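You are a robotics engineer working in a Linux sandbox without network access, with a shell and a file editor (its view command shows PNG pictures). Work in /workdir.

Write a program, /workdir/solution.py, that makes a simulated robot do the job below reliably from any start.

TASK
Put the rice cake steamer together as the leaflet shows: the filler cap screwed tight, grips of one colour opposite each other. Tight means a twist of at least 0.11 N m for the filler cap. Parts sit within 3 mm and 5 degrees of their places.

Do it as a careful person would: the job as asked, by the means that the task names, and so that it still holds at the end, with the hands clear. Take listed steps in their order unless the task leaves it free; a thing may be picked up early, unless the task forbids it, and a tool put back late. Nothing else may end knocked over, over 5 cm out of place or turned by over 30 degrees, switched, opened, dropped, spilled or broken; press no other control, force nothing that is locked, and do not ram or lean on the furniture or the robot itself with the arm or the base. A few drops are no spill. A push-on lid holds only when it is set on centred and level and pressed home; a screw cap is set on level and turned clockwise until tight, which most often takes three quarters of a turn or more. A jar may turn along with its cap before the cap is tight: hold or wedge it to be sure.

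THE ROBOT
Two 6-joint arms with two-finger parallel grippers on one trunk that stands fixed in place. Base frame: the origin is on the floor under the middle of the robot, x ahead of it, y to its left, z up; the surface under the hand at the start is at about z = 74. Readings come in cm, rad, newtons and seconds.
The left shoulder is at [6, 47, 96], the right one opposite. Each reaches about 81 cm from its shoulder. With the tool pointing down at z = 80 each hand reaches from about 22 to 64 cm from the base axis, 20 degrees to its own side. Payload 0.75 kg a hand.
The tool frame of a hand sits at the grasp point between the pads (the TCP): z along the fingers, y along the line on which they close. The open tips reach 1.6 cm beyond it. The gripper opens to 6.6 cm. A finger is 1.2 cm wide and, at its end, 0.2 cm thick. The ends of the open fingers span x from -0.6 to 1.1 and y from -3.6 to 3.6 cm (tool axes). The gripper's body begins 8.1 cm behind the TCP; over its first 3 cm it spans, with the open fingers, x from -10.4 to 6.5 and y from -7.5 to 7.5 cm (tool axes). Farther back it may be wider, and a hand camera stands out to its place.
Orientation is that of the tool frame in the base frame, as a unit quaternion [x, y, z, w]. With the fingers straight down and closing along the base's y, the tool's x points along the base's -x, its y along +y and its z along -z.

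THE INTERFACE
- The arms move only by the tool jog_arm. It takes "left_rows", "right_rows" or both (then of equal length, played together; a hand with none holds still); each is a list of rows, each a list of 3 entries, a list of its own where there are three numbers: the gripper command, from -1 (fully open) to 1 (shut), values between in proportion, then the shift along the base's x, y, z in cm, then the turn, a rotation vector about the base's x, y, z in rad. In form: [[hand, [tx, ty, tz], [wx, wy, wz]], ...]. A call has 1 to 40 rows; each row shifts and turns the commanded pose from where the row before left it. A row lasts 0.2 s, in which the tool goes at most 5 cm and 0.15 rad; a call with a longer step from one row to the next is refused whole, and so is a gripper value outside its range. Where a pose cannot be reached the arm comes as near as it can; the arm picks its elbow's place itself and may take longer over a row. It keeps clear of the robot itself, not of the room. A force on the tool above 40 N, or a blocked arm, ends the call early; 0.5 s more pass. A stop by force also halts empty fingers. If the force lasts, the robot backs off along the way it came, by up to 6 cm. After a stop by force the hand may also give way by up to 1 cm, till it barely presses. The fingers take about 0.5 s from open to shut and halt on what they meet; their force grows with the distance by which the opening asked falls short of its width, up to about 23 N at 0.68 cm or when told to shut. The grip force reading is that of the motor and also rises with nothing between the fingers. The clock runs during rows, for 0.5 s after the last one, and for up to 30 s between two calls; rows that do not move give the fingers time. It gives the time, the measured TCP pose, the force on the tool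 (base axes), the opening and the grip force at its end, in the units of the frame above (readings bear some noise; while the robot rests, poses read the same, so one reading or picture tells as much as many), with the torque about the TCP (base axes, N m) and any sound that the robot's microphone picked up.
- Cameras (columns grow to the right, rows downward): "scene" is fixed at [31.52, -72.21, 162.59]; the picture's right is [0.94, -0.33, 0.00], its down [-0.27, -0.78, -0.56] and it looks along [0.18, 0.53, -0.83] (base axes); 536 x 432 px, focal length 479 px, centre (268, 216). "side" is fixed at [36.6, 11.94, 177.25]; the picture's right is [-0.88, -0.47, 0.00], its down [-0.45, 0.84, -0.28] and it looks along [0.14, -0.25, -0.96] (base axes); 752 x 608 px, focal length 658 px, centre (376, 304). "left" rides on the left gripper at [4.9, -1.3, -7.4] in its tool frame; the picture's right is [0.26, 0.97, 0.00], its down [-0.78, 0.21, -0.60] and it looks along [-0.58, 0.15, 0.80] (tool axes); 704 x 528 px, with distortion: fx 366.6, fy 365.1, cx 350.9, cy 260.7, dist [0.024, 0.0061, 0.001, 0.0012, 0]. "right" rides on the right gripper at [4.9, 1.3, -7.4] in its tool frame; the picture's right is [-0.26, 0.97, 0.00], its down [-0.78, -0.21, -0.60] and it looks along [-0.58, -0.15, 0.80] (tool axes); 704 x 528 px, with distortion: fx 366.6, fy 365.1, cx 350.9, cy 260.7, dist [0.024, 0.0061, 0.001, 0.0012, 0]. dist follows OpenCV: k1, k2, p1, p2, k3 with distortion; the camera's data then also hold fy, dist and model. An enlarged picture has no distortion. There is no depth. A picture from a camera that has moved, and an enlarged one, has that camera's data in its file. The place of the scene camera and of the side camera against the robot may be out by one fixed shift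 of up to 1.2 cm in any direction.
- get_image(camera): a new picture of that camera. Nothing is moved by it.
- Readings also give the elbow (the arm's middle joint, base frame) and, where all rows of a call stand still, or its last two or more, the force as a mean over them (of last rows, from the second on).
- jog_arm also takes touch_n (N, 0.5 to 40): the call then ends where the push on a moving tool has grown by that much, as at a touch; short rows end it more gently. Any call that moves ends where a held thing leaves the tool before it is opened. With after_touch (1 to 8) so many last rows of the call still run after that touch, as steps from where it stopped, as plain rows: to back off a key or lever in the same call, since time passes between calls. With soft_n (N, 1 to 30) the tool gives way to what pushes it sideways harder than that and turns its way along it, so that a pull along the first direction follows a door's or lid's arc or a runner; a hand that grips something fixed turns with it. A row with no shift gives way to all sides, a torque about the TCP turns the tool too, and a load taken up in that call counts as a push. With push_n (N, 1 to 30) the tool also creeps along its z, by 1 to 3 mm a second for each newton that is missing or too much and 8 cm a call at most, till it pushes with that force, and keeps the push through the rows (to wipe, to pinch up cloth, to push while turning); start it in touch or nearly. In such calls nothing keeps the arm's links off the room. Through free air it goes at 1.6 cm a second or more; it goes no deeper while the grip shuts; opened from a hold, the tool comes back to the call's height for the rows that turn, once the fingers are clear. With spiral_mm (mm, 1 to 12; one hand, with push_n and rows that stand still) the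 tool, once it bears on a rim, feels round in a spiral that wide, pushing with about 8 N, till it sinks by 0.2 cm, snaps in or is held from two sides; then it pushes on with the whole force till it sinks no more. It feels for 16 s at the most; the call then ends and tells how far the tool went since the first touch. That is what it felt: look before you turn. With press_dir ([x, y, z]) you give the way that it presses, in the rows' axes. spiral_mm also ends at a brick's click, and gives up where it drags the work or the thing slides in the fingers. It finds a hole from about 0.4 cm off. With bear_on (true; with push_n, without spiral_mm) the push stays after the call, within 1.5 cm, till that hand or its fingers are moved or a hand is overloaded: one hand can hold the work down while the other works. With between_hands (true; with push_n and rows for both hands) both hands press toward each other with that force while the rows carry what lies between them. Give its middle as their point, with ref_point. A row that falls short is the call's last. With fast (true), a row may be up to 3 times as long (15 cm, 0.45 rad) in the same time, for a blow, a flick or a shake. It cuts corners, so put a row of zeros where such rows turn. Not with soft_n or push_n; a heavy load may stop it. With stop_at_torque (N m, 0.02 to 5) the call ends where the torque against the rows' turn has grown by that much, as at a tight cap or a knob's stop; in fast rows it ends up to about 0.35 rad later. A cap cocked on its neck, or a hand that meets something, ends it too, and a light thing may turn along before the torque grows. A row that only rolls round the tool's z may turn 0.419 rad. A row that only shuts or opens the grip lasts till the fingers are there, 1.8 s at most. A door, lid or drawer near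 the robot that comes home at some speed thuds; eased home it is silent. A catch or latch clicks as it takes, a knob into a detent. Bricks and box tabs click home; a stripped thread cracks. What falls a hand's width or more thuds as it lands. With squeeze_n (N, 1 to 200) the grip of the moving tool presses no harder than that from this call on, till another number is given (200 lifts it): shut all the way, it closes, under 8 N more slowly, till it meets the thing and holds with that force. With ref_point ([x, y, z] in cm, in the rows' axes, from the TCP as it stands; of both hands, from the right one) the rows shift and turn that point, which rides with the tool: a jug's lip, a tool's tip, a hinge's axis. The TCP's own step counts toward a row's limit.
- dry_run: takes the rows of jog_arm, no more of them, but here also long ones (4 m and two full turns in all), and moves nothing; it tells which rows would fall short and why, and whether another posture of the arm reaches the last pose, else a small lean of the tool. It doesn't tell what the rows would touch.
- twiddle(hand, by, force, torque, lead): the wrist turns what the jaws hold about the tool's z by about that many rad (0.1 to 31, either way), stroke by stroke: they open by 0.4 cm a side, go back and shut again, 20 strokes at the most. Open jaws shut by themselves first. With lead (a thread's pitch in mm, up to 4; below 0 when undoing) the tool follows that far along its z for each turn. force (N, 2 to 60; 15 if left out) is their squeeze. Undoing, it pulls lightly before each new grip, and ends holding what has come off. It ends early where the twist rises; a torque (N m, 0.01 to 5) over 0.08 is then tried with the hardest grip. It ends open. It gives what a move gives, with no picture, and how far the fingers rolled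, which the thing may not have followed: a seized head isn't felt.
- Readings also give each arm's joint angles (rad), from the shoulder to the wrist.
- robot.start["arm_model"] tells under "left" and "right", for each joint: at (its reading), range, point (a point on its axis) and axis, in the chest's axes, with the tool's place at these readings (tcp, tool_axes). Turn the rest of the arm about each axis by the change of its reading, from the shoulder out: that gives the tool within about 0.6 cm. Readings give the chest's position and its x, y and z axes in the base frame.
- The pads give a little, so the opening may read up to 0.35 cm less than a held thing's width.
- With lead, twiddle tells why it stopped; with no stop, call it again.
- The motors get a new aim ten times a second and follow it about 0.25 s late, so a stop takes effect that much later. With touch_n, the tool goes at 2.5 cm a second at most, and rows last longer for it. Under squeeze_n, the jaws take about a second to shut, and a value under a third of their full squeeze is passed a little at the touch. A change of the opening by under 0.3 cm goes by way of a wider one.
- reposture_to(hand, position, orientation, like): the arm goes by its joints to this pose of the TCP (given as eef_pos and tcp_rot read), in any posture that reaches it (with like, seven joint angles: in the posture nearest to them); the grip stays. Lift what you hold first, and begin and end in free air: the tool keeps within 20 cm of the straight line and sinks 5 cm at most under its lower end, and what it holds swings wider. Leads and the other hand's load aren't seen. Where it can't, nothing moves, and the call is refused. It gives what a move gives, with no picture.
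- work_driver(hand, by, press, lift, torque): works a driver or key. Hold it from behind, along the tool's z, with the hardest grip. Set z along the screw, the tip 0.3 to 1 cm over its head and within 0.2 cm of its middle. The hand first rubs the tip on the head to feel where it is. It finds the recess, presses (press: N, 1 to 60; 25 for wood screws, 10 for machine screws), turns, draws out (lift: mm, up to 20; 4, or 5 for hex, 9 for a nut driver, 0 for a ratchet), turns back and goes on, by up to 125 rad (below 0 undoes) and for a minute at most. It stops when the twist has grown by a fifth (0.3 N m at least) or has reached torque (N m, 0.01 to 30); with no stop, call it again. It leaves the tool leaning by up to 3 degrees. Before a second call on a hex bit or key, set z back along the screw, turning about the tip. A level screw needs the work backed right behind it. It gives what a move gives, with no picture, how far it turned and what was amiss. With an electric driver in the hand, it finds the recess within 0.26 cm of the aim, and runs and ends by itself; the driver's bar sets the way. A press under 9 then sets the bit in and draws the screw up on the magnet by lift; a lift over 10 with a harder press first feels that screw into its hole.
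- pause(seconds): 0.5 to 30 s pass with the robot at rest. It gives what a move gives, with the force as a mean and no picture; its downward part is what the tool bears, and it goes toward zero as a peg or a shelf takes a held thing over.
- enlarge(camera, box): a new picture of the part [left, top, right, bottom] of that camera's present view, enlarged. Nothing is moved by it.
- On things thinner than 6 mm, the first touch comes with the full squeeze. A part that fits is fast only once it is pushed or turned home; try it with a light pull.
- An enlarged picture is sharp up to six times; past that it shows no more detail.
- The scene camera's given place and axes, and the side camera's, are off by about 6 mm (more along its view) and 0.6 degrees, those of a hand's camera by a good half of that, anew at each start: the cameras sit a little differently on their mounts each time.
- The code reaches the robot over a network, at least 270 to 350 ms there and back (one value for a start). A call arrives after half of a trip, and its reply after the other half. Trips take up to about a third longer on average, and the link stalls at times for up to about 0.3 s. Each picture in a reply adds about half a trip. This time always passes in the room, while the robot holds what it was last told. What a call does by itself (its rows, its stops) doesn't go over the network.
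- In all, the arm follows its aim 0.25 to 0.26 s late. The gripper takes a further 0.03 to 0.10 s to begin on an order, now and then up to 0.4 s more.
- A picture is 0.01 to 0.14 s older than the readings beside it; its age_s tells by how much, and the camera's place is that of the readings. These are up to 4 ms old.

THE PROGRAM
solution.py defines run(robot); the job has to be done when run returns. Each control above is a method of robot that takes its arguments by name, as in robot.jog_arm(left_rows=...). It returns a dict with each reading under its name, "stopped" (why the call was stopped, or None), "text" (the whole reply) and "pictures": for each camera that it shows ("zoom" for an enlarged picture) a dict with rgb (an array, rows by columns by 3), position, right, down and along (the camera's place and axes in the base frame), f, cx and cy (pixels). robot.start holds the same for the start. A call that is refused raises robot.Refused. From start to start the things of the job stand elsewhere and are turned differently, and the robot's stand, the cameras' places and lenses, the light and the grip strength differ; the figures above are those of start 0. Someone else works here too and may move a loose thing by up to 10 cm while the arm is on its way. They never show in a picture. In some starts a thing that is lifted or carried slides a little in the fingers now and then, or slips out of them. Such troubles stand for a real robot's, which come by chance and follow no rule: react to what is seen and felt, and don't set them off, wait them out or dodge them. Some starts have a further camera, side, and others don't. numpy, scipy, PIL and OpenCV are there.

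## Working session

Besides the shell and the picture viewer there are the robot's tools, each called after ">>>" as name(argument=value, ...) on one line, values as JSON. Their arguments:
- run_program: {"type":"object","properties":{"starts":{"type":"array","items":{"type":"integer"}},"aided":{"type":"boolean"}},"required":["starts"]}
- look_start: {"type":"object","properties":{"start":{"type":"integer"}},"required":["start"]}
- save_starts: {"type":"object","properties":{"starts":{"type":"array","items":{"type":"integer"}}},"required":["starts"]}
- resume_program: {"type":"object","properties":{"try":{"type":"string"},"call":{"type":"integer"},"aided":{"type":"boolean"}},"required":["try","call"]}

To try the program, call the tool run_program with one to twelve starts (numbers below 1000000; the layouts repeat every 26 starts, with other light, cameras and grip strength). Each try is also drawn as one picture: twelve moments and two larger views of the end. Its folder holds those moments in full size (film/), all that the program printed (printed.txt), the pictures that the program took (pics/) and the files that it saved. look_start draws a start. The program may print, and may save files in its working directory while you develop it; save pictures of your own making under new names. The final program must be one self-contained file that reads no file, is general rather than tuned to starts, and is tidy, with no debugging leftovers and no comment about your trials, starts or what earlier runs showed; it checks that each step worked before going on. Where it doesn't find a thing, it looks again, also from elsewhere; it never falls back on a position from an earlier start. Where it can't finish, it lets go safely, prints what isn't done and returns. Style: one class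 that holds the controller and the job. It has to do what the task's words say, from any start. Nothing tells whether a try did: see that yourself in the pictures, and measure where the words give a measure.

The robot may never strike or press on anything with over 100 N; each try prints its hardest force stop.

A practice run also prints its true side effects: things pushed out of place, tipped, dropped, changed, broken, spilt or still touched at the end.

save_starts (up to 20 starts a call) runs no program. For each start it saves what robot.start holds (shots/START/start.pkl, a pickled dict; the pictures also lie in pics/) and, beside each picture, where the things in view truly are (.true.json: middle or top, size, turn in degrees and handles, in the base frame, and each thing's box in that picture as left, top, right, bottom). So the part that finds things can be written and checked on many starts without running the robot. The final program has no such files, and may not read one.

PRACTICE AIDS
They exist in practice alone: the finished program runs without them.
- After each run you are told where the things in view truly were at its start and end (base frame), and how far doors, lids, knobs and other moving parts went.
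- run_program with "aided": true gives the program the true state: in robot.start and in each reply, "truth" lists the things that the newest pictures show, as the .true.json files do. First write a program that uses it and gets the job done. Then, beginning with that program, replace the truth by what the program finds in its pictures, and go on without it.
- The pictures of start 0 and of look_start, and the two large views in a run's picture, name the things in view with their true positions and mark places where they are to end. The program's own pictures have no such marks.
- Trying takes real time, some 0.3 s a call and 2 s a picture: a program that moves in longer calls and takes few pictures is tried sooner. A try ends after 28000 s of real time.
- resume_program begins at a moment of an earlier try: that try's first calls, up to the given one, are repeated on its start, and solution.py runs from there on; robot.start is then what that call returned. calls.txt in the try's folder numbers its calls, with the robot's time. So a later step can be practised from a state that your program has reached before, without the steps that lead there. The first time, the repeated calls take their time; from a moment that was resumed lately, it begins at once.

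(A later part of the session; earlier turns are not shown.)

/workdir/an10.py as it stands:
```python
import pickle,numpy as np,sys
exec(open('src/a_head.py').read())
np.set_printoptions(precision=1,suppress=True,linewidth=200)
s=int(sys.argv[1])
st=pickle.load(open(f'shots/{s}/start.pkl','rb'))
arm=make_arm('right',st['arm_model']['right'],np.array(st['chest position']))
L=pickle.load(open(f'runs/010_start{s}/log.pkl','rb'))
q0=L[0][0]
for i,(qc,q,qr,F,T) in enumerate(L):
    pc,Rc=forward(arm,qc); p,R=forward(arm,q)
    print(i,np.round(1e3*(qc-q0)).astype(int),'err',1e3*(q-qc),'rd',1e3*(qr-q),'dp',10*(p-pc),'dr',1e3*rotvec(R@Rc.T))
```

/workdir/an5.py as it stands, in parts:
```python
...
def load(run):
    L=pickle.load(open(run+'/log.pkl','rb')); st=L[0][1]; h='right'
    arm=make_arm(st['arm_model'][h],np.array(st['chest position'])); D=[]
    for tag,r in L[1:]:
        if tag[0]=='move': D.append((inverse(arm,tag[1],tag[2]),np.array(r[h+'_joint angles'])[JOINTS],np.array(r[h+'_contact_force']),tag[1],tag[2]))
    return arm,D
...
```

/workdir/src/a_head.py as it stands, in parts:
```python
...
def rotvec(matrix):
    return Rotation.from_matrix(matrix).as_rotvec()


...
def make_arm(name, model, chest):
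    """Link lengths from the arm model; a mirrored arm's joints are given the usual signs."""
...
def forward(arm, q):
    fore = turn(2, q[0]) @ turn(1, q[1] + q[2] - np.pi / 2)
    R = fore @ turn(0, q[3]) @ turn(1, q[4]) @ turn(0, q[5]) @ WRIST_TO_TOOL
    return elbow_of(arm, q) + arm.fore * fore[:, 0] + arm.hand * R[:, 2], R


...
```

```bash
cd /workdir; cat > an11.py <<'E'
import pickle,numpy as np,sys
exec(open('src/a_head.py').read())
np.set_printoptions(precision=2,suppress=True,linewidth=200)
s=int(sys.argv[1])
st=pickle.load(open(f'shots/{s}/start.pkl','rb'))
arm=make_arm('right',st['arm_model']['right'],np.array(st['chest position']))
L=pickle.load(open(f'runs/010_start{s}/log.pkl','rb'))
q0=L[0][0]
def jac(q):
    p,R=forward(arm,q); J=np.zeros((6,6))
    for i in range(6):
        d=np.eye(6)[i]*1e-5; p2,R2=forward(arm,q+d); J[:3,i]=(p2-p)/1e-5/100; J[3:,i]=rotvec(R2@R.T)/1e-5
    return J
E=[];T_=[]
for i,(qc,q,qr,F,T) in enumerate(L):
    tau=jac(q).T@np.r_[F,T]; E.append(q-qc); T_.append(tau)
    if i<int(sys.argv[2]): print(i,np.round(1e3*(qc-q0)).astype(int),'err',np.round(1e3*(q-qc),1),'tau',tau)
E=np.array(E);T_=np.array(T_)
for j in range(6):
    a=np.polyfit(E[:,j],T_[:,j],1); print(j,'slope',a,'res',np.std(T_[:,j]-np.polyval(a,E[:,j])),'range',T_[:,j].min(),T_[:,j].max())
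E
python an11.py 6 50; python an11.py 3 30;  python an11.py 9 0
```

```text
0 [0 0 0 0 0 0] err [ 1.7  8.  10.3 -0.1  2.   0.3] tau [ 0.27  0.56  2.33  0.04  1.67 -0.01]
1 [2 0 0 0 0 0] err [-0.3  8.  10.3 -0.6  0.1  2.5] tau [ 0.06  0.43  2.39 -0.06  1.73 -0.05]
2 [4 0 0 0 0 0] err [-2.4 12.3  1.6  1.4  2.2  1.6] tau [-0.24  1.01  3.13 -0.1   1.86  0.  ]
3 [6 0 0 0 0 0] err [-3.5 12.6  0.8  1.4  2.8  0.6] tau [-0.21  0.64  2.18 -0.11  1.36 -0.04]
4 [8 0 0 0 0 0] err [-3.5 13.5 -1.3  1.   4.1  2.7] tau [ 0.27  0.57  2.41  0.06  1.56 -0.02]
5 [10  0  0  0  0  0] err [-2.  13.1 -1.2 -1.1  4.3 -1.3] tau [-0.08  1.06  2.67 -0.    1.5   0.02]
6 [12  0  0  0  0  0] err [-2.7 12.5 -0.4 -1.2  4.3 -2. ] tau [-0.11  0.63  2.64 -0.04  1.66  0.01]
7 [10  0  0  0  0  0] err [-0.6 13.1 -1.9 -1.2  5.  -1.9] tau [-0.06  0.52  1.61 -0.01  0.95 -0.02]
8 [8 0 0 0 0 0] err [ 1.5 13.9 -3.1 -1.2  5.5 -1.7] tau [0.08 0.68 1.69 0.06 0.95 0.01]
9 [6 0 0 0 0 0] err [ 2.8 14.  -3.3 -1.1  5.6 -2.4] tau [-0.05  0.    1.49  0.03  1.05  0.03]
10 [4 0 0 0 0 0] err [ 0.9 15.2 -4.   3.3  2.5 -2. ] tau [ 0.34 -1.23 -1.36  0.04 -0.42 -0.02]
11 [2 0 0 0 0 0] err [ 0.8 17.1 -6.4  4.   5.  -4.3] tau [ 0.72 -0.41 -0.94  0.23 -0.51 -0.03]
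12 [0 0 0 0 0 0] err [ 0.6 16.6 -4.1  1.8  3.7 -1.6] tau [ 0.13 -1.02 -0.46 -0.04  0.09 -0.02]
13 [-2  0  0  0  0  0] err [ 1.2 16.3 -2.9  2.2  2.8 -3.1] tau [ 0.6  -0.56  0.09  0.11  0.29 -0.04]
14 [-4  0  0  0  0  0] err [ 2.5 16.1 -2.9  2.4  6.8  0.1] tau [-0.16  0.53  1.81 -0.02  1.08 -0.  ]
15 [-6  0  0  0  0  0] err [ 2.3 16.8 -5.   2.6  8.3 -0.2] tau [-0.06  0.49  2.53  0.02  1.64  0.01]
16 [-8  0  0  0  0  0] err [ 0.6 17.5 -6.2  3.   8.7 -0. ] tau [0.51 0.38 1.62 0.2  1.01 0.01]
17 [-6  0  0  0  0  0] err [-1.5 18.1 -7.5  3.1  9.5 -0.1] tau [-0.1   0.85  1.95  0.04  1.07  0.05]
18 [-4  0  0  0  0  0] err [-3.4 18.5 -8.2  3.   9.7  0.1] tau [-0.34  0.56  1.78 -0.07  1.04  0.04]
19 [-2  0  0  0  0  0] err [-3.8 18.8 -8.4  2.9  9.6 -0.3] tau [ 0.3  -0.18  0.61  0.17  0.51  0.03]
20 [0 0 0 0 0 0] err [-3.8 18.9 -8.5  2.7  9.7 -0.2] tau [-0.58 -0.4   0.5  -0.16  0.51  0.02]
21 [2 0 0 0 0 0] err [-3.1 18.8 -5.4  1.7  0.8 -1.2] tau [ 0.11 -1.09 -0.89  0.08 -0.17  0.05]
22 [4 0 0 0 0 0] err [-1.5 19.2 -5.4  1.4  2.4  0.5] tau [ 0.24 -0.81 -1.41  0.1  -0.66  0.02]
23 [6 0 0 0 0 0] err [-1.7 19.3 -4.2  1.2  1.1  0.4] tau [-0.31 -0.73 -0.53 -0.07 -0.03 -0.  ]
24 [8 0 0 0 0 0] err [-1.  19.7 -4.5  0.6  1.   3.4] tau [-0.21 -0.31 -0.68 -0.05 -0.3   0.01]
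25 [8 0 0 0 2 0] err [-1.6 19.4 -3.6  2.3  8.3  0.1] tau [-0.4   0.46  1.61 -0.14  0.99  0.01]
26 [8 0 0 0 4 0] err [-1.5 20.  -5.   2.3  7.1  0.2] tau [0.09 0.64 1.71 0.08 0.97 0.01]
27 [8 0 0 0 6 0] err [-1.4 20.6 -6.6  2.3  6.2  0.3] tau [0.02 0.35 1.27 0.02 0.8  0.  ]
28 [8 0 0 0 8 0] err [-1.2 20.9 -7.5  2.2  4.7  0.5] tau [-0.23  0.55  1.23 -0.05  0.71  0.  ]
29 [ 8  0  0  0 10  0] err [-0.7 20.  -6.9  2.9  8.9  0.7] tau [-0.13  0.66  2.37  0.    1.45  0.01]
30 [ 8  0  0  0 12  0] err [-0.6 20.8 -8.1  2.9  7.4  0.9] tau [-0.05 -0.08 -0.06  0.    0.   -0.01]
31 [ 8  0  0  0 10  0] err [-0.3 20.6 -7.5  2.8  8.9  1.1] tau [-0.23  0.08  0.45 -0.05  0.25  0.02]
32 [8 0 0 0 8 0] err [ 0.5 20.9 -7.6  0.5 11.   2.8] tau [-0.53 -0.92 -1.15 -0.11 -0.39  0.03]
33 [8 0 0 0 6 0] err [ 0.5 21.  -7.4  0.5 12.7  2.8] tau [ 0.03 -0.37 -0.37  0.06 -0.02  0.03]
34 [8 0 0 0 4 0] err [ 0.6 20.8 -6.9  0.2 12.4  3.1] tau [-0.08  0.3   1.4   0.03  1.01 -0.01]
35 [8 0 0 0 2 0] err [ 0.4 21.  -7.3  0.2 14.6  2.8] tau [-0.33  0.51  1.87 -0.09  1.28  0.02]
36 [8 0 0 0 0 0] err [ 0.5 21.  -7.7 -0.1 15.   3. ] tau [-0.02  0.67  1.93  0.04  1.2   0.03]
37 [ 8  0  0  0 -2  0] err [ 0.4 21.4 -5.4  0.3  0.   2.7] tau [ 0.33 -1.36 -2.1   0.12 -0.94 -0.02]
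38 [ 8  0  0  0 -4  0] err [ 0.2 21.1 -3.4  0.5  0.4  0.4] tau [-0.06 -1.84 -2.44  0.01 -1.01  0.02]
39 [ 8  0  0  0 -6  0] err [ 0.  21.  -2.2  0.6  1.3  0.2] tau [-0.26 -0.41 -0.04 -0.01  0.19  0.03]
40 [ 8  0  0  0 -8  0] err [ 0.  21.  -2.2  0.6  3.3  0.2] tau [ 0.79 -0.64 -0.38  0.3   0.03  0.02]
41 [ 8  0  0  0 -6  0] err [ 0.  21.1 -2.   0.6  1.   0.2] tau [-0.51 -0.58 -0.3  -0.11  0.07  0.  ]
42 [ 8  0  0  0 -4  0] err [ 0.  21.9 -2.7  0.8  0.8  0.1] tau [ 0.14 -0.56 -1.68  0.08 -0.95  0.02]
43 [ 8  0  0  0 -2  0] err [ 0.1 21.3 -1.6  0.8 -1.6  0.2] tau [ 0.12 -0.68 -1.68  0.09 -0.92  0.03]
44 [8 0 0 0 0 0] err [-0.1 22.2 -2.4  1.1 -1.6  0.1] tau [ 0.21 -0.62 -1.4   0.1  -0.76  0.01]
45 [8 0 0 0 2 0] err [-0.7 22.6 -2.2  4.3  1.5 -1.7] tau [0.2  0.08 0.45 0.11 0.28 0.01]
46 [8 0 0 0 4 0] err [ 0.2 22.6 -1.5  1.8 -1.   0.1] tau [ 0.09 -0.97 -1.97  0.09 -1.07  0.02]
47 [8 0 0 0 6 0] err [ 0.  21.6  0.2 -2.4 -3.1 -0.5] tau [-0.45  0.26  0.2  -0.12 -0.06 -0.03]
48 [8 0 0 0 8 0] err [ 0.3 22.1 -0.5  0.4  0.6  0.7] tau [-0.08  0.71  0.98 -0.07  0.34 -0.02]
49 [8 0 0 2 8 0] err [ 0.2 22.4 -1.2 -1.6  1.1  0.6] tau [-0.34  0.28  0.56 -0.19  0.24 -0.06]
0 slope [51.42  0.  ] res 0.2979072954491637 range -0.7499924752181312 0.7933699071359244
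1 slope [-40.47   0.81] res 0.6022335811512473 range -1.8409125274994378 1.0575489094163653
2 slope [84.57  0.73] res 1.2592182996574788 range -2.440714748393028 3.1297341279501687
3 slope [4.75 0.02] res 0.10092707726363256 range -0.24591743597128218 0.301583144040878
4 slope [75.3 -0.1] res 0.656517677935881 range -1.0722699655897878 1.855067469532944
5 slope [2.12 0.  ] res 0.023044527970682644 range -0.07712686918075458 0.057483033534872066
0 [0 0 0 0 0 0] err [ 2.1 11.1  7.6 -2.4  3.8  3.6] tau [ 0.24  0.62  2.17  0.03  1.52 -0.02]
1 [0 6 0 0 0 0] err [ 2.2 17.6 -4.9 -1.9  7.7  3.5] tau [-0.43  0.57  2.54 -0.05  1.59  0.03]
2 [ 0 12  0  0  0  0] err [ 2.7 11.9 -4.1 -2.6  2.7  4.2] tau [ 0.16 -0.83 -0.28  0.12  0.24  0.03]
3 [ 0 18  0  0  0  0] err [ 0.5 15.4 -3.2  3.6 -0.3 -2.3] tau [-0.07  0.15  1.06  0.05  0.72  0.04]
4 [ 0 24  0  0  0  0] err [ 1.6 15.6 -5.  -0.   3.9  0.4] tau [-0.58 -0.29  0.58 -0.16  0.65 -0.  ]
5 [ 0 30  0  0  0  0] err [ 1.4 16.2 -4.9 -1.9  1.4  3. ] tau [-0.27  0.19  1.31 -0.01  0.98  0.05]
6 [ 0 36  0  0  0  0] err [ 0.4 17.4 -6.6  0.1  9.7  1.2] tau [ 0.23  0.52  1.92  0.11  1.22 -0.02]
7 [ 0 42  0  0  0  0] err [ 1.  15.9 -6.1 -1.8  7.2  0.8] tau [-0.15 -0.01  0.89 -0.02  0.74  0.  ]
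8 [ 0 48  0  0  0  0] err [ 2.  16.6 -6.9 -3.7  5.4  2.5] tau [-0.08 -0.74  0.01 -0.02  0.4  -0.01]
9 [ 0 54  0  0  0  0] err [ 0.9 15.9 -4.1 -0.7  1.1 -1.8] tau [-0.03 -0.38  0.45  0.01  0.47 -0.02]
10 [ 0 60  0  0  0  0] err [ 1.1 18.5 -6.4  0.8  4.7 -4.1] tau [-0.15  0.24  1.28  0.    0.9   0.02]
11 [ 0 54  0  0  0  0] err [ 1.3 23.9 -6.7 -1.2  9.8 -1.2] tau [0.12 0.35 1.82 0.12 1.18 0.05]
12 [ 0 48  0  0  0  0] err [  0.7  32.4 -11.7   0.9  10.   -2.6] tau [-0.71 -0.44 -0.91 -0.25 -0.4   0.01]
13 [ 0 42  0  0  0  0] err [  0.5  37.7 -10.4   0.9   9.5  -2.7] tau [0.18 0.21 0.13 0.06 0.02 0.03]
14 [ 0 36  0  0  0  0] err [  0.6  43.7 -10.6   0.4   5.8  -2.5] tau [-0.28  0.36 -1.26 -0.04 -1.    0.02]
15 [ 0 30  0  0  0  0] err [  0.4  48.  -10.3   1.   11.1  -2.9] tau [-0.13  1.59  1.18  0.    0.16  0.01]
16 [ 0 24  0  0  0  0] err [ -0.4  54.  -13.1   3.5  13.6  -6.6] tau [-0.64  1.29  0.44 -0.26 -0.17 -0.01]
17 [ 0 18  0  0  0  0] err [  0.4  58.1 -12.6  -1.6  11.5  -3.9] tau [-0.4   1.15 -0.48 -0.11 -0.75  0.01]
18 [ 0 12  0  0  0  0] err [  0.8  54.7 -13.7  -1.5   9.9   2.4] tau [-0.5  -0.17 -1.99 -0.17 -1.35  0.  ]
19 [0 6 0 0 0 0] err [  0.7  60.1 -14.5  -1.2  13.3   2.2] tau [ 0.27  1.53  0.5   0.1  -0.33  0.  ]
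20 [0 0 0 0 0 0] err [  0.5  56.4 -15.9  -0.9  10.1   3.7] tau [ 0.04  0.67 -1.08 -0.01 -1.01  0.  ]
21 [ 0 -6  0  0  0  0] err [  0.9  56.3 -13.5  -1.2  11.9   4.2] tau [-0.03  1.4  -0.38 -0.04 -0.97 -0.02]
22 [  0 -12   0   0   0   0] err [  0.4  50.2 -10.1  -2.9   6.7   4.3] tau [-0.06 -0.24 -2.83 -0.08 -1.98 -0.  ]
23 [  0 -18   0   0   0   0] err [-0.5 53.5 -8.4 -0.6  5.4  0.5] tau [ 0.14  0.18 -1.34  0.03 -1.15  0.02]
24 [  0 -24   0   0   0   0] err [ -0.5  57.5 -10.6  -0.6   9.7   0.5] tau [-0.18  1.94  0.39 -0.07 -0.6  -0.  ]
25 [  0 -18   0   0   0   0] err [-1.2 49.5 -8.6  1.6  7.3 -1.2] tau [-0.26  0.7  -1.49 -0.11 -1.35  0.  ]
26 [  0 -12   0   0   0   0] err [-1.2 43.2 -8.   1.6  7.1 -1.2] tau [ 0.15  0.04 -1.57  0.06 -1.13 -0.03]
27 [ 0 -6  0  0  0  0] err [-1.1 37.8 -9.5  1.5  7.9 -1.1] tau [0.35 0.77 1.13 0.12 0.46 0.02]
28 [0 0 0 0 0 0] err [-1.  31.9 -4.8  1.3  1.1 -0.8] tau [ 0.18 -0.55 -1.62  0.05 -0.9   0.01]
29 [0 6 0 0 0 0] err [-0.5 25.5 -3.6  1.1  0.2 -0.3] tau [-0.43 -0.29 -0.77 -0.21 -0.6  -0.03]
0 slope [31.76 -0.09] res 0.2710586759038391 range -0.8581949078053144 0.6687246843286233
1 slope [21.62 -0.49] res 0.6546568271287222 range -1.2626680614060237 1.9402350193337021
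2 slope [85.32  0.71] res 1.3744657132185678 range -2.825849194856023 3.1705790675798835
3 slope [-3.19 -0.01] res 0.09923559253410032 range -0.2904492602034229 0.33192009777108294
4 slope [39.99 -0.46] res 0.902297123733788 range -1.9761921978121513 1.79132641514818
5 slope [1.12 0.01] res 0.022944731223083954 range -0.04237537624616886 0.08448999521732314
0 slope [-4.43  0.03] res 0.28723082391470156 range -0.6518606208912857 0.6809459286604311
1 slope [72.91 -1.88] res 0.7114760268327452 range -2.0014811595453916 2.3371209709943277
2 slope [186.79  -0.52] res 0.7562348502120326 range -2.641705064365208 2.4387547664674
3 slope [11.49 -0.  ] res 0.09366161398344121 range -0.23818165549046766 0.19574438598057212
4 slope [-61.25  -0.02] res 0.5870000776510218 range -1.7083655172867511 1.677387913807436
5 slope [-2.05 -0.  ] res 0.017954228874270978 range -0.03849912801033216 0.055943570222393726
```

```bash
cd /workdir; python an10.py 9 | cut -c1-200 | sed 's/rd \[[^]]*\]//'
```

```text
0 [0 0 0 0 0 0] err [ 2.2  7.8 11.1 -2.7  1.7  3.8]  dp [-3.7 -0.1 -7.8] dr [-6.2 19.7 -0.8]
1 [ 0  2  4  0 -6  0] err [ 1.9  8.4  3.1 -2.7  7.2  1.5]  dp [-2.6 -0.  -5.7] dr [-6.2 17.7  1.2]
2 [  0   4   8   0 -11   0] err [ 1.8 11.1 -1.9 -3.1  7.4  3.5]  dp [-1.4  0.1 -5.5] dr [-5.8 15.8 -0.8]
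3 [  0   6  11   0 -17   0] err [ 1.2  9.5 -1.1 -1.5  1.8  2.2]  dp [-0.5  0.3 -4.7] dr [-3.2  9.8 -0.5]
4 [  0   8  15   0 -23   0] err [ 0.4  8.9 -2.5 -1.3  3.9  1.3]  dp [-0.4 -0.1 -4. ] dr [-3.2  9.8 -0.5]
5 [  0  10  19   0 -28   0] err [ 0.4  7.4 -0.6 -1.3  3.5  1.2]  dp [-0.8 -0.2 -3.8] dr [-3.2  9.8 -0.5]
6 [  0  12  22   0 -34   0] err [-0.6  7.7 -1.5 -1.4  2.1  0.3]  dp [-0.2 -0.6 -3.6] dr [-3.   7.8 -0.5]
7 [  0  14  26   0 -39   0] err [-0.7  8.6 -1.3 -1.4  1.   0.3]  dp [-0.1 -0.6 -4.1] dr [-3.   7.8 -0.5]
8 [  0  16  29   0 -45   0] err [-0.6  9.5 -4.6 -1.4  3.4  0.3]  dp [ 0.3 -0.5 -3.6] dr [-3.   7.8 -0.5]
9 [  0  18  33   0 -50   0] err [-0.5  6.9 -1.  -1.4  2.3  0.4]  dp [-0.4 -0.6 -3.4] dr [-3.   7.8 -0.5]
10 [  0  20  36   0 -56   0] err [-1.   9.4 -3.4 -1.3  2.3 -0.1]  dp [ 0.2 -0.7 -3.9] dr [-3.   7.8 -0.5]
11 [  0  22  39   0 -61   0] err [-0.7 10.8 -7.1 -1.1  6.6  0.1]  dp [ 0.3 -0.5 -3.6] dr [-3.2  9.8 -0.5]
12 [  0  24  43   0 -67   0] err [-1.4 11.2 -5.1 -1.2  2.2 -0.5]  dp [ 0.6 -0.8 -4.3] dr [-3.   7.8 -0.5]
13 [  0  27  46   0 -72   0] err [-0.7  9.4  0.1 -1.1  0.7  0.1]  dp [-0.6 -0.7 -5. ] dr [-3.2  9.8 -0.5]
14 [  0  29  49   0 -78   0] err [-1.1  7.2 -0.7 -1.3  1.8 -0.2]  dp [-0.4 -0.9 -3.6] dr [-3.   7.8 -0.5]
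15 [  0  31  52   0 -83   0] err [-0.7  9.  -3.8 -1.4  3.1  0.2]  dp [ 0.1 -0.6 -3.6] dr [-3.   7.8 -0.5]
16 [  0  34  55   0 -89   0] err [-0.9  8.1 -3.  -1.3  3.2  0.1]  dp [-0.1 -0.7 -3.4] dr [-3.   7.8 -0.5]
17 [  0  36  58   0 -94   0] err [-1.2  9.8 -5.5 -1.   6.  -0.4]  dp [-0.  -0.8 -3.6] dr [-3.2  9.8 -0.5]
18 [  0  38  61   0 -99   0] err [-1.3  8.4 -3.4 -1.2  3.4 -0.4]  dp [-0.  -0.9 -3.4] dr [-3.   7.8 -0.5]
19 [   0   41   64    0 -105    0] err [-1.8 10.3 -4.9  1.5  4.7 -2.2]  dp [-0.  -0.7 -4. ] dr [-1.2 10.  -0.3]
20 [   0   43   67    0 -110    0] err [-1.7  8.8 -3.1  1.2  2.4 -1.9]  dp [-0.  -0.7 -3.7] dr [-1.   8.  -0.3]
21 [   0   46   70    0 -116    0] err [-2.   9.  -4.6  1.3  3.6 -2.3]  dp [ 0.2 -0.8 -3.4] dr [-1.   8.  -0.3]
22 [   0   49   72    0 -121    0] err [-2.   9.  -5.6  1.6  6.6 -2.4]  dp [-0.1 -0.8 -3.2] dr [-1.2 10.  -0.3]
23 [   0   51   75    0 -126    0] err [-2.2  9.8 -4.7  1.6  5.  -2.6]  dp [-0.1 -0.9 -3.8] dr [-1.2 10.  -0.3]
24 [   0   54   78    0 -131    1] err [-2.   9.  -4.1  1.3  3.2 -2.2]  dp [ 0.1 -0.8 -3.5] dr [-1.   8.  -0.3]
25 [   0   56   80    0 -137    1] err [-1.8  9.3 -1.4  1.3  0.2 -2.1]  dp [-0.2 -0.8 -4.4] dr [-1.   8.  -0.3]
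26 [   0   54   78    0 -131    1] err [-2.  12.4  1.   1.6 -3.4 -2.4]  dp [-0.5 -0.9 -6.7] dr [-1.2 10.  -0.3]
27 [   0   51   75    0 -126    0] err [-1.3 15.7  3.  -0.2 -4.2 -2.6]  dp [-1.2 -1.  -9. ] dr [-3.8 14.   1.3]
28 [   0   49   72    0 -121    0] err [-2.  16.9  7.9  0.5 -6.4 -3.7]  dp [ -2.3  -1.5 -11.1] dr [-4.2 17.9  1.4]
29 [   0   46   70    0 -116    0] err [-2.1 20.6  7.9  1.3 -2.2 -2.1]  dp [ -3.4  -1.6 -13.2] dr [-4.8 25.9 -0.5]
30 [   0   43   67    0 -110    0] err [-2.3 23.5  8.7  1.6 -3.9 -2.5]  dp [ -3.5  -1.7 -14.9] dr [-5.  27.9 -0.5]
31 [   0   41   64    0 -105    0] err [-2.5 24.7 11.4  2.2 -5.8 -4.9]  dp [ -4.   -1.8 -16.3] dr [-5.4 29.8  1.5]
32 [  0  38  61   0 -99   0] err [-2.4 27.2  9.9  2.4 -4.9 -4.9]  dp [ -3.9  -1.7 -17.2] dr [-5.6 31.8  1.5]
33 [  0  36  58   0 -94   0] err [-2.5 30.2  9.8  2.6 -5.6 -4.9]  dp [ -3.9  -1.7 -18.7] dr [-5.8 34.   1.4]
34 [  0  34  55   0 -89   0] err [-1.7 32.5  8.1  0.6 -2.  -3.2]  dp [ -4.2  -1.7 -19.5] dr [-8.2 37.7  1.2]
35 [  0  31  52   0 -83   0] err [-1.8 35.6  6.7  1.2  0.2 -3.5]  dp [ -4.4  -1.7 -20.8] dr [-8.6 41.7  1.2]
36 [  0  29  49   0 -78   0] err [-2.3 36.9  7.4  1.3 -1.7 -4. ]  dp [ -4.2  -1.9 -21.6] dr [-8.6 41.7  1.2]
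37 [  0  27  46   0 -72   0] err [-2.4 38.2 10.6  1.6 -4.3 -4.2]  dp [ -4.7  -2.  -23.2] dr [-8.8 43.7  1.3]
38 [  0  24  43   0 -67   0] err [-1.9 39.9 10.   1.4 -5.4 -3.7]  dp [ -4.4  -1.7 -23.9] dr [-8.8 43.7  1.3]
39 [  0  22  39   0 -61   0] err [-2.4 41.7  9.6  1.8 -4.8 -4.3]  dp [ -4.4  -1.9 -24.7] dr [-9.  45.6  1.3]
40 [  0  20  36   0 -56   0] err [-2.  43.   8.8  2.  -3.3 -4.1]  dp [ -4.5  -1.7 -25.2] dr [-9.2 47.6  1.3]
41 [  0  18  33   0 -50   0] err [-2.5 45.4  8.3  2.6 -1.3 -4.8]  dp [ -4.8  -1.9 -26.4] dr [-9.6 51.6  1.3]
42 [  0  16  29   0 -45   0] err [-1.4 47.   9.6  0.3 -2.  -2.7]  dp [ -5.1  -1.8 -27.6] dr [-11.8  53.4   1.1]
43 [  0  14  26   0 -39   0] err [-1.5 48.2 12.3  0.6 -3.8 -3. ]  dp [ -5.5  -1.9 -29. ] dr [-12.   55.4   1.2]
44 [  0  12  22   0 -34   0] err [-1.7 49.4 11.9  0.6 -4.7 -3.1]  dp [ -5.2  -1.9 -29.5] dr [-12.   55.4   1.2]
45 [  0  10  19   0 -28   0] err [-1.8 51.3 11.2  0.9 -3.7 -3.1]  dp [ -5.2  -1.9 -30.3] dr [-12.2  57.5   1. ]
46 [  0   8  15   0 -23   0] err [-2.  51.3  6.6  0.9  0.9 -3.4]  dp [ -4.6  -1.9 -29. ] dr [-12.2  57.5   1. ]
47 [  0   6  11   0 -17   0] err [-1.8 52.3  9.8  0.9 -3.3 -3.1]  dp [ -4.7  -1.8 -30.4] dr [-12.2  57.5   1. ]
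48 [  0   4   8   0 -11   0] err [-2.  51.  13.8  0.9 -6.  -3.3]  dp [ -5.1  -2.  -30.9] dr [-12.2  57.5   1. ]
49 [ 0  2  4  0 -6  0] err [-1.5 51.2 12.7  0.8 -5.1 -2.8]  dp [ -4.9  -1.7 -30.7] dr [-12.2  57.5   1. ]
50 [0 0 0 0 0 0] err [-2.  51.8 12.2  0.9 -5.3 -3.3]  dp [ -4.6  -1.9 -30.9] dr [-12.2  57.5   1. ]
51 [ 0  2  4  0 -6  0] err [-1.9 50.1  5.1  0.9  3.6 -3.3]  dp [ -4.3  -1.8 -28. ] dr [-12.2  57.5   1. ]
52 [  0   4   8   0 -11   0] err [-2.6 46.1  4.1  2.1  0.2 -2.6]  dp [ -3.2  -1.7 -25.5] dr [-9.2 49.6 -0.7]
53 [  0   6  11   0 -17   0] err [-2.3 42.6  2.8  1.5 -0.9 -4.1]  dp [ -2.5  -1.5 -23.2] dr [-8.8 43.7  1.3]
54 [  0   8  15   0 -23   0] err [-2.3 42.3 -4.   1.5  6.3 -4.1]  dp [ -2.   -1.4 -21.1] dr [-8.8 43.7  1.3]
55 [  0  10  19   0 -28   0] err [-1.9 38.9 -1.6  0.9  3.3 -3.5]  dp [ -2.   -1.3 -20. ] dr [-8.4 39.7  1.2]
56 [  0  12  22   0 -34   0] err [-1.7 36.8 -4.6  0.4  4.4 -3. ]  dp [ -1.3  -1.1 -18. ] dr [-8.  35.7  1.2]
57 [  0  14  26   0 -39   0] err [-2.  34.8 -3.6  0.2  3.5 -3.3]  dp [ -1.3  -1.3 -17.2] dr [-7.8 33.8  1.1]
58 [  0  16  29   0 -45   0] err [-2.  31.5 -1.2 -0.1  2.2 -3.3]  dp [ -1.6  -1.4 -16.2] dr [-7.6 31.6  1.3]
59 [  0  18  33   0 -50   0] err [-2.4 29.7 -3.1  2.1  3.7 -4.7]  dp [ -1.3  -1.2 -14.7] dr [-5.4 29.8  1.5]
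60 [  0  20  36   0 -56   0] err [-2.4 28.5 -0.1  2.1  1.8 -4.7]  dp [ -1.8  -1.3 -15. ] dr [-5.4 29.8  1.5]
61 [  0  22  39   0 -61   0] err [-1.7 25.6 -0.2  1.4  0.9 -3.8]  dp [ -1.5  -1.  -13.4] dr [-5.  25.8  1.5]
62 [  0  24  43   0 -67   0] err [-1.5 22.5 -1.   0.9  0.9 -3.3]  dp [ -1.1  -0.9 -11.5] dr [-4.6 21.9  1.4]
63 [  0  27  46   0 -72   0] err [-2.1 21.5 -6.1  0.5  5.  -1.8]  dp [-0.3 -1.1 -9.5] dr [-4.2 19.9 -0.6]
64 [  0  29  49   0 -78   0] err [-1.8 18.7 -0.3  0.7  1.9 -3.5]  dp [-1.3 -1.1 -9.8] dr [-4.4 19.9  1.4]
65 [  0  31  52   0 -83   0] err [-1.7 16.8 -3.2  0.2  2.8 -3.2]  dp [-0.5 -1.  -7.9] dr [-4.  15.9  1.4]
66 [  0  34  55   0 -89   0] err [-1.4 15.  -3.   0.1  4.4 -2.9]  dp [-0.8 -0.9 -7.1] dr [-4.  15.9  1.4]
67 [  0  36  58   0 -94   0] err [-2.  12.  -2.5  2.1  2.5 -4.6]  dp [-0.4 -0.8 -5.6] dr [-1.6 12.   1.7]
68 [  0  38  61   0 -99   0] err [-1.9  9.8 -1.6  1.8  1.8 -4.4]  dp [-0.4 -0.8 -4.7] dr [-1.4 10.   1.7]
69 [   0   41   64    0 -105    0] err [-2.1  9.2 -1.3  1.3  0.2 -2.3]  dp [-0.1 -0.9 -4.4] dr [-1.   8.  -0.3]
70 [   0   43   67    0 -110    0] err [-2.3  9.3 -2.1  1.4  0.9 -2.6]  dp [-0.  -1.  -4.2] dr [-1.   8.  -0.3]
71 [   0   46   70    0 -116    0] err [-1.8  9.4 -3.5  1.3  2.1 -2. ]  dp [ 0.1 -0.7 -3.9] dr [-1.   8.  -0.3]
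72 [   0   49   72    0 -121    0] err [-2.1 10.9 -6.3  1.6  5.5 -2.5]  dp [ 0.2 -0.8 -3.9] dr [-1.2 10.  -0.3]
73 [   0   51   75    0 -126    0] err [-2.1 10.  -5.6  1.3  3.7 -2.4]  dp [ 0.4 -0.8 -3.6] dr [-1.   8.  -0.3]
74 [   0   54   78    0 -131    1] err [-2.  10.  -4.8  1.6  4.9 -2.4]  dp [-0.1 -0.8 -3.9] dr [-1.2 10.  -0.3]
75 [   0   56   80    0 -137    1] err [-2.   9.8 -5.2  1.3  3.5 -2.3]  dp [ 0.3 -0.8 -3.6] dr [-1.   8.  -0.3]
76 [   0   56   80    0 -137    1] err [-1.8  9.6 -1.9  1.5  2.4 -2.2]  dp [-0.5 -0.8 -4.5] dr [-1.2 10.  -0.3]
77 [   0   56   80    0 -137    1] err [-2.1 11.3 -1.9  2.2  2.7 -4.8]  dp [-0.7 -0.9 -5.4] dr [-1.6 12.   1.7]
78 [   0   56   80    0 -137    1] err [-2.3 13.1 -2.9  2.5  4.  -5. ]  dp [-0.8 -1.  -6.1] dr [-1.8 14.2  1.6]
79 [   0   56   80    0 -137    1] err [-2.1 13.6 -1.7  2.4  2.3 -4.7]  dp [-0.9 -0.9 -6.7] dr [-1.8 14.2  1.6]
```

```bash
cd /workdir; cat mont.py; cat vis0.py; cat plan0.py | head -30; ls runs/009_start6 runs/009_start9 runs/005_* shots/3 shots/3/pics; cat > dump.py <<'E'
import pickle,cv2,sys,os
d=sys.argv[1]; D=pickle.load(open(d+'/pics.pkl','rb')); os.makedirs(d+'/x',exist_ok=True)
for i,p in enumerate(D['pics']):
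    cv2.imwrite(f'{d}/x/{i:03d}.png',cv2.imdecode(p['pic']['rgb'],1)[...,::-1])
print(' '.join(f"{i}:{p['hand'][0]}:{p['tag'].replace(' ','_')}" for i,p in enumerate(D['pics'])))
E
python dump.py runs/009_start9; python dump.py runs/009_start6
```

```text
import sys
from PIL import Image, ImageDraw
def mont(files,out,cols=3,w=None,label=True):
    ims=[Image.open(f).convert('RGB') for f in files]
    if w is None: w=ims[0].size[0]
    ims=[i.resize((w,int(i.size[1]*w/i.size[0])),Image.LANCZOS) for i in ims]
    h=max(i.size[1] for i in ims)
    rows=(len(ims)+cols-1)//cols
    M=Image.new('RGB',(w*cols,h*rows))
    for k,i in enumerate(ims):
        if label: ImageDraw.Draw(i).text((3,3),'/'.join(files[k].split('/')[-3:]),fill=(255,255,0))
        M.paste(i,((k%cols)*w,(k//cols)*h))
    M.save(out)
if __name__=='__main__':
    mont(sys.argv[4:],sys.argv[1],int(sys.argv[2]),int(sys.argv[3]))
import numpy as np, cv2, json, pickle
from scipy import ndimage, optimize
from scipy.spatial.transform import Rotation as Rot
from PIL import Image
np.set_printoptions(precision=2, suppress=True, linewidth=200)
class View:
    def __init__(s,p):
        s.rgb=np.asarray(p['rgb']); s.C=np.array(p['position'],float)
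        s.R=Rot.from_matrix(np.array([p['right'],p['down'],p['along']]).T).as_matrix()
        s.f=np.array([p['f'],p.get('fy',p['f'])]); s.c=np.array([p['cx'],p['cy']])-.5; s.d=np.array(p.get('dist',np.zeros(5)),float)
    def project(s,P,R=None,C=None):
        X=(np.asarray(P)-(s.C if C is None else C))@(s.R if R is None else R); x=X[...,0]/X[...,2]; y=X[...,1]/X[...,2]
        k1,k2,p1,p2,k3=s.d; r2=x*x+y*y; k=1+r2*(k1+r2*(k2+r2*k3))
        return np.stack([x*k+2*p1*x*y+p2*(r2+2*x*x),y*k+p1*(r2+2*y*y)+2*p2*x*y],-1)*s.f+s.c
    def ray(s,uv):
        uv=np.asarray(uv,float); K=np.array([[s.f[0],0,s.c[0]],[0,s.f[1],s.c[1]],[0,0,1]])
        x=cv2.undistortPoints(uv.reshape(-1,1,2),K,s.d).reshape(-1,2)
        return (np.c_[x,np.ones(len(x))]@s.R.T).reshape(uv.shape[:-1]+(3,))
    def onplane(s,uv,z):
        d=s.ray(uv); return s.C+d*((z-s.C[2])/d[...,2:])
    def rect(s,c,z,half,n=600):
        g=np.linspace(-half,half,n); X,Y=np.meshgrid(g,-g)
        uv=s.project(np.stack([X+c[0],Y+c[1],X*0+z],-1)).astype(np.float32)
        return cv2.remap(s.rgb,uv[...,0],uv[...,1],cv2.INTER_CUBIC)
def loadpic(path):
    p=json.load(open(path.replace('.png','.json'))); p['rgb']=np.array(Image.open(path).convert('RGB')); return p
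import json,numpy as np,cv2,glob
def layout(i):
    T=[]
    for f in glob.glob(f'shots/{i}/pics/*.true.json'):
        for t in json.load(open(f))['things']:
            if not any(u['name']==t['name'] and np.allclose(u['centre'],t['centre'],atol=.3) for u in T): T.append(t)
    return T
if __name__=='__main__':
  S=3.6; ims=[]
  for i in range(13):
    im=np.full((int(70*S),int(135*S),3),255,np.uint8)
    px=lambda x,y:(int((62-y)*S),int((92-x)*S))
    for sy in(47,-47):
        for r,c in((47,(220,220,220)),(55,(150,150,255)),(69,(150,220,150))): cv2.circle(im,px(6,sy),int(r*S),c,1)
    for t in layout(i):
        c={'steamer pot':(0,0,0),'splash guard':(200,120,0),'steamer lid':(0,160,200),'rubber seal':(60,60,60),'bamboo tube':(0,200,230),'woven grip':(0,160,0),'filler cap':(0,0,255)}[t['name']]
        cv2.circle(im,px(*t['centre'][:2]),int(t['size'][0]/2*S),c,-1 if t['size'][0]<5 else 2)
    cv2.putText(im,str(i),(5,20),0,.7,(0,0,0)); cv2.rectangle(im,(0,0),im.shape[1::-1],(0,0,0))
    for x in(30,40): cv2.line(im,px(x,62),px(x,-73),(230,230,230))
    ims.append(im)
  ims+=[ims[0]*0+255]*2
  cv2.imwrite('tmp/lay.png',np.vstack([np.hstack(ims[k:k+3]) for k in range(0,15,3)]))
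runs/005_start0:
calls.txt
film
film.png
log.pkl
pics
printed.txt
solution.py

runs/005_start3:
calls.txt
film
film.png
log.pkl
pics
printed.txt
solution.py

runs/005_start4:
calls.txt
film
film.png
log.pkl
pics
printed.txt
solution.py

runs/005_start5:
calls.txt
film
film.png
log.pkl
pics
printed.txt
solution.py

runs/009_start6:
calls.txt
film
film.png
log.txt
pics
pics.pkl
printed.txt
solution.py

runs/009_start9:
calls.txt
film
film.png
log.txt
pics
pics.pkl
printed.txt
solution.py

shots/3:
pics
start.pkl

shots/3/pics:
000_left.json
000_left.png
000_left.true.json
000_right.json
000_right.png
000_right.true.json
000_scene.json
000_scene.png
000_scene.true.json
000_side.json
000_side.png
000_side.true.json
0:r:cal 1:r:cal 2:r:cal 3:r:cal 4:r:cal 5:r:cal 6:l:cal 7:l:cal 8:l:cal 9:l:cal 10:l:cal 11:l:cal 12:r:locate_guard 13:r:hold_guard 14:r:hold_guard 15:r:hold_guard 16:r:entered_guard 17:r:down_guard 18:r:released_guard 19:r:locate_guard 20:r:locate_pot 21:r:locate_pot 22:r:locate_guard 23:l:locate_lid 24:l:hold_lid 25:l:hold_lid 26:l:locate_lid 27:r:locate_lid 28:r:hold_lid 29:r:hold_lid 30:r:hold_lid 31:r:entered_lid 32:r:released_lid 33:r:locate_lid 34:r:locate_cap 35:r:hold_cap 36:r:hold_cap 37:r:hold_cap 38:r:entered_cap 39:r:released_cap 40:r:locate_cap 41:r:locate_lid 42:r:locate_seal 43:r:hold_seal 44:r:hold_seal 45:r:hold_seal 46:r:entered_seal 47:r:down_seal 48:r:released_seal 49:r:locate_seal 50:r:locate_lid 51:r:locate_seal 52:r:hold_seal 53:r:hold_seal 54:r:hold_seal 55:r:entered_seal 56:r:down_seal 57:r:released_seal 58:r:locate_seal 59:r:locate_lid 60:r:locate_seal 61:r:hold_seal 62:r:hold_seal 63:r:hold_seal 64:r:entered_seal 65:r:down_seal 66:r:released_seal 67:r:locate_seal 68:r:locate_lid 69:l:locate_seal 70:l:hold_seal 71:l:hold_seal 72:l:locate_seal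 73:r:locate_seal 74:r:hold_seal 75:r:hold_seal 76:r:hold_seal 77:r:entered_seal 78:r:down_seal 79:r:released_seal 80:r:locate_seal 81:r:locate_lid 82:r:locate_tube 83:r:hold_tube 84:r:hold_tube 85:r:hold_tube 86:r:entered_tube 87:r:down_tube 88:r:released_tube 89:r:locate_tube 90:r:locate_lid 91:r:locate_tube 92:r:hold_tube 93:r:hold_tube 94:r:hold_tube 95:r:entered_tube 96:r:down_tube 97:r:released_tube 98:r:locate_tube 99:r:locate_lid 100:r:locate_tube 101:r:hold_tube 102:r:hold_tube 103:r:hold_tube 104:r:entered_tube 105:r:down_tube 106:r:released_tube 107:r:locate_tube 108:r:locate_lid 109:r:locate_tube 110:r:hold_tube 111:r:hold_tube 112:r:hold_tube 113:r:entered_tube 114:r:down_tube 115:r:released_tube 116:r:locate_tube 117:r:locate_lid 118:l:locate_grip 119:l:hold_grip 120:l:hold_grip 121:l:locate_grip 122:r:locate_grip 123:r:hold_grip 124:r:hold_grip 125:r:hold_grip 126:r:entered_grip 127:r:down_grip 128:r:released_grip 129:r:locate_grip 130:r:locate_lid 131:l:locate_grip 132:l:hold_grip 133:l:hold_grip 134:l:locate_grip 135:r:locate_grip 136:r:hold_grip 137:r:hold_grip 138:r:hold_grip 139:r:entered_grip 140:r:down_grip 141:r:released_grip 142:r:locate_grip 143:r:locate_lid 144:l:locate_grip 145:l:hold_grip 146:l:hold_grip 147:l:locate_grip 148:r:locate_grip 149:r:hold_grip 150:r:hold_grip 151:r:hold_grip 152:r:entered_grip 153:r:down_grip 154:r:released_grip 155:r:locate_grip 156:r:locate_lid 157:l:locate_grip 158:l:hold_grip 159:l:hold_grip 160:l:locate_grip 161:r:locate_grip 162:r:hold_grip 163:r:hold_grip 164:r:hold_grip 165:r:entered_grip 166:r:down_grip 167:r:released_grip 168:r:locate_grip 169:r:locate_lid
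0:r:cal 1:r:cal 2:r:cal 3:r:cal 4:r:cal 5:r:cal 6:l:cal 7:l:cal 8:l:cal 9:l:cal 10:l:cal 11:l:cal 12:r:locate_guard 13:r:hold_guard 14:r:hold_guard 15:r:hold_guard 16:r:entered_guard 17:r:down_guard 18:r:released_guard 19:r:locate_guard 20:r:locate_pot 21:r:locate_pot 22:r:locate_guard 23:l:locate_lid 24:l:hold_lid 25:l:hold_lid 26:l:locate_lid 27:r:locate_lid 28:r:hold_lid 29:r:hold_lid 30:r:hold_lid 31:r:entered_lid 32:r:released_lid 33:r:locate_lid 34:r:locate_cap 35:r:hold_cap 36:r:hold_cap 37:r:hold_cap 38:r:entered_cap 39:r:released_cap 40:r:locate_cap 41:r:locate_lid 42:r:locate_seal 43:r:hold_seal 44:r:hold_seal 45:r:hold_seal 46:r:entered_seal 47:r:down_seal 48:r:released_seal 49:r:locate_seal 50:r:locate_lid 51:r:locate_seal 52:r:hold_seal 53:r:hold_seal 54:r:hold_seal 55:r:entered_seal 56:r:down_seal 57:r:released_seal 58:r:locate_seal 59:r:locate_lid 60:r:locate_seal 61:r:hold_seal 62:r:hold_seal 63:r:hold_seal 64:r:entered_seal 65:r:down_seal 66:r:released_seal 67:r:locate_seal 68:r:locate_lid 69:l:locate_seal 70:l:hold_seal 71:l:hold_seal 72:l:locate_seal 73:r:locate_seal 74:r:hold_seal 75:r:hold_seal 76:r:hold_seal 77:r:entered_seal 78:r:down_seal 79:r:released_seal 80:r:locate_seal 81:r:locate_lid 82:r:locate_tube 83:r:hold_tube 84:r:hold_tube 85:r:hold_tube 86:r:entered_tube 87:r:down_tube 88:r:released_tube 89:r:locate_tube 90:r:locate_lid 91:r:locate_tube 92:r:hold_tube 93:r:hold_tube 94:r:hold_tube 95:r:entered_tube 96:r:down_tube 97:r:released_tube 98:r:locate_tube 99:r:locate_lid 100:r:locate_tube 101:r:hold_tube 102:r:hold_tube 103:r:hold_tube 104:r:entered_tube 105:r:down_tube 106:r:released_tube 107:r:locate_tube 108:r:locate_lid 109:r:locate_tube 110:r:hold_tube 111:r:hold_tube 112:r:hold_tube 113:r:entered_tube 114:r:down_tube 115:r:released_tube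 116:r:locate_tube 117:r:locate_lid 118:l:locate_grip 119:l:hold_grip 120:l:hold_grip 121:l:locate_grip
```

```bash
cd /workdir; x=runs/009_start9/x; python mont.py tmp/m1.png 4 480 $x/{012,013,015,016,019,020,023,024,027,028,030,031}.png; python mont.py tmp/m2.png 4 480 $x/{034,035,037,040,042,043,045,049,082,083,085,089}.png;  python mont.py tmp/m3.png 4 480 $x/{118,119,121,122,123,124,125,126,127,129,164,169}.png
```

```text
(no output)
```

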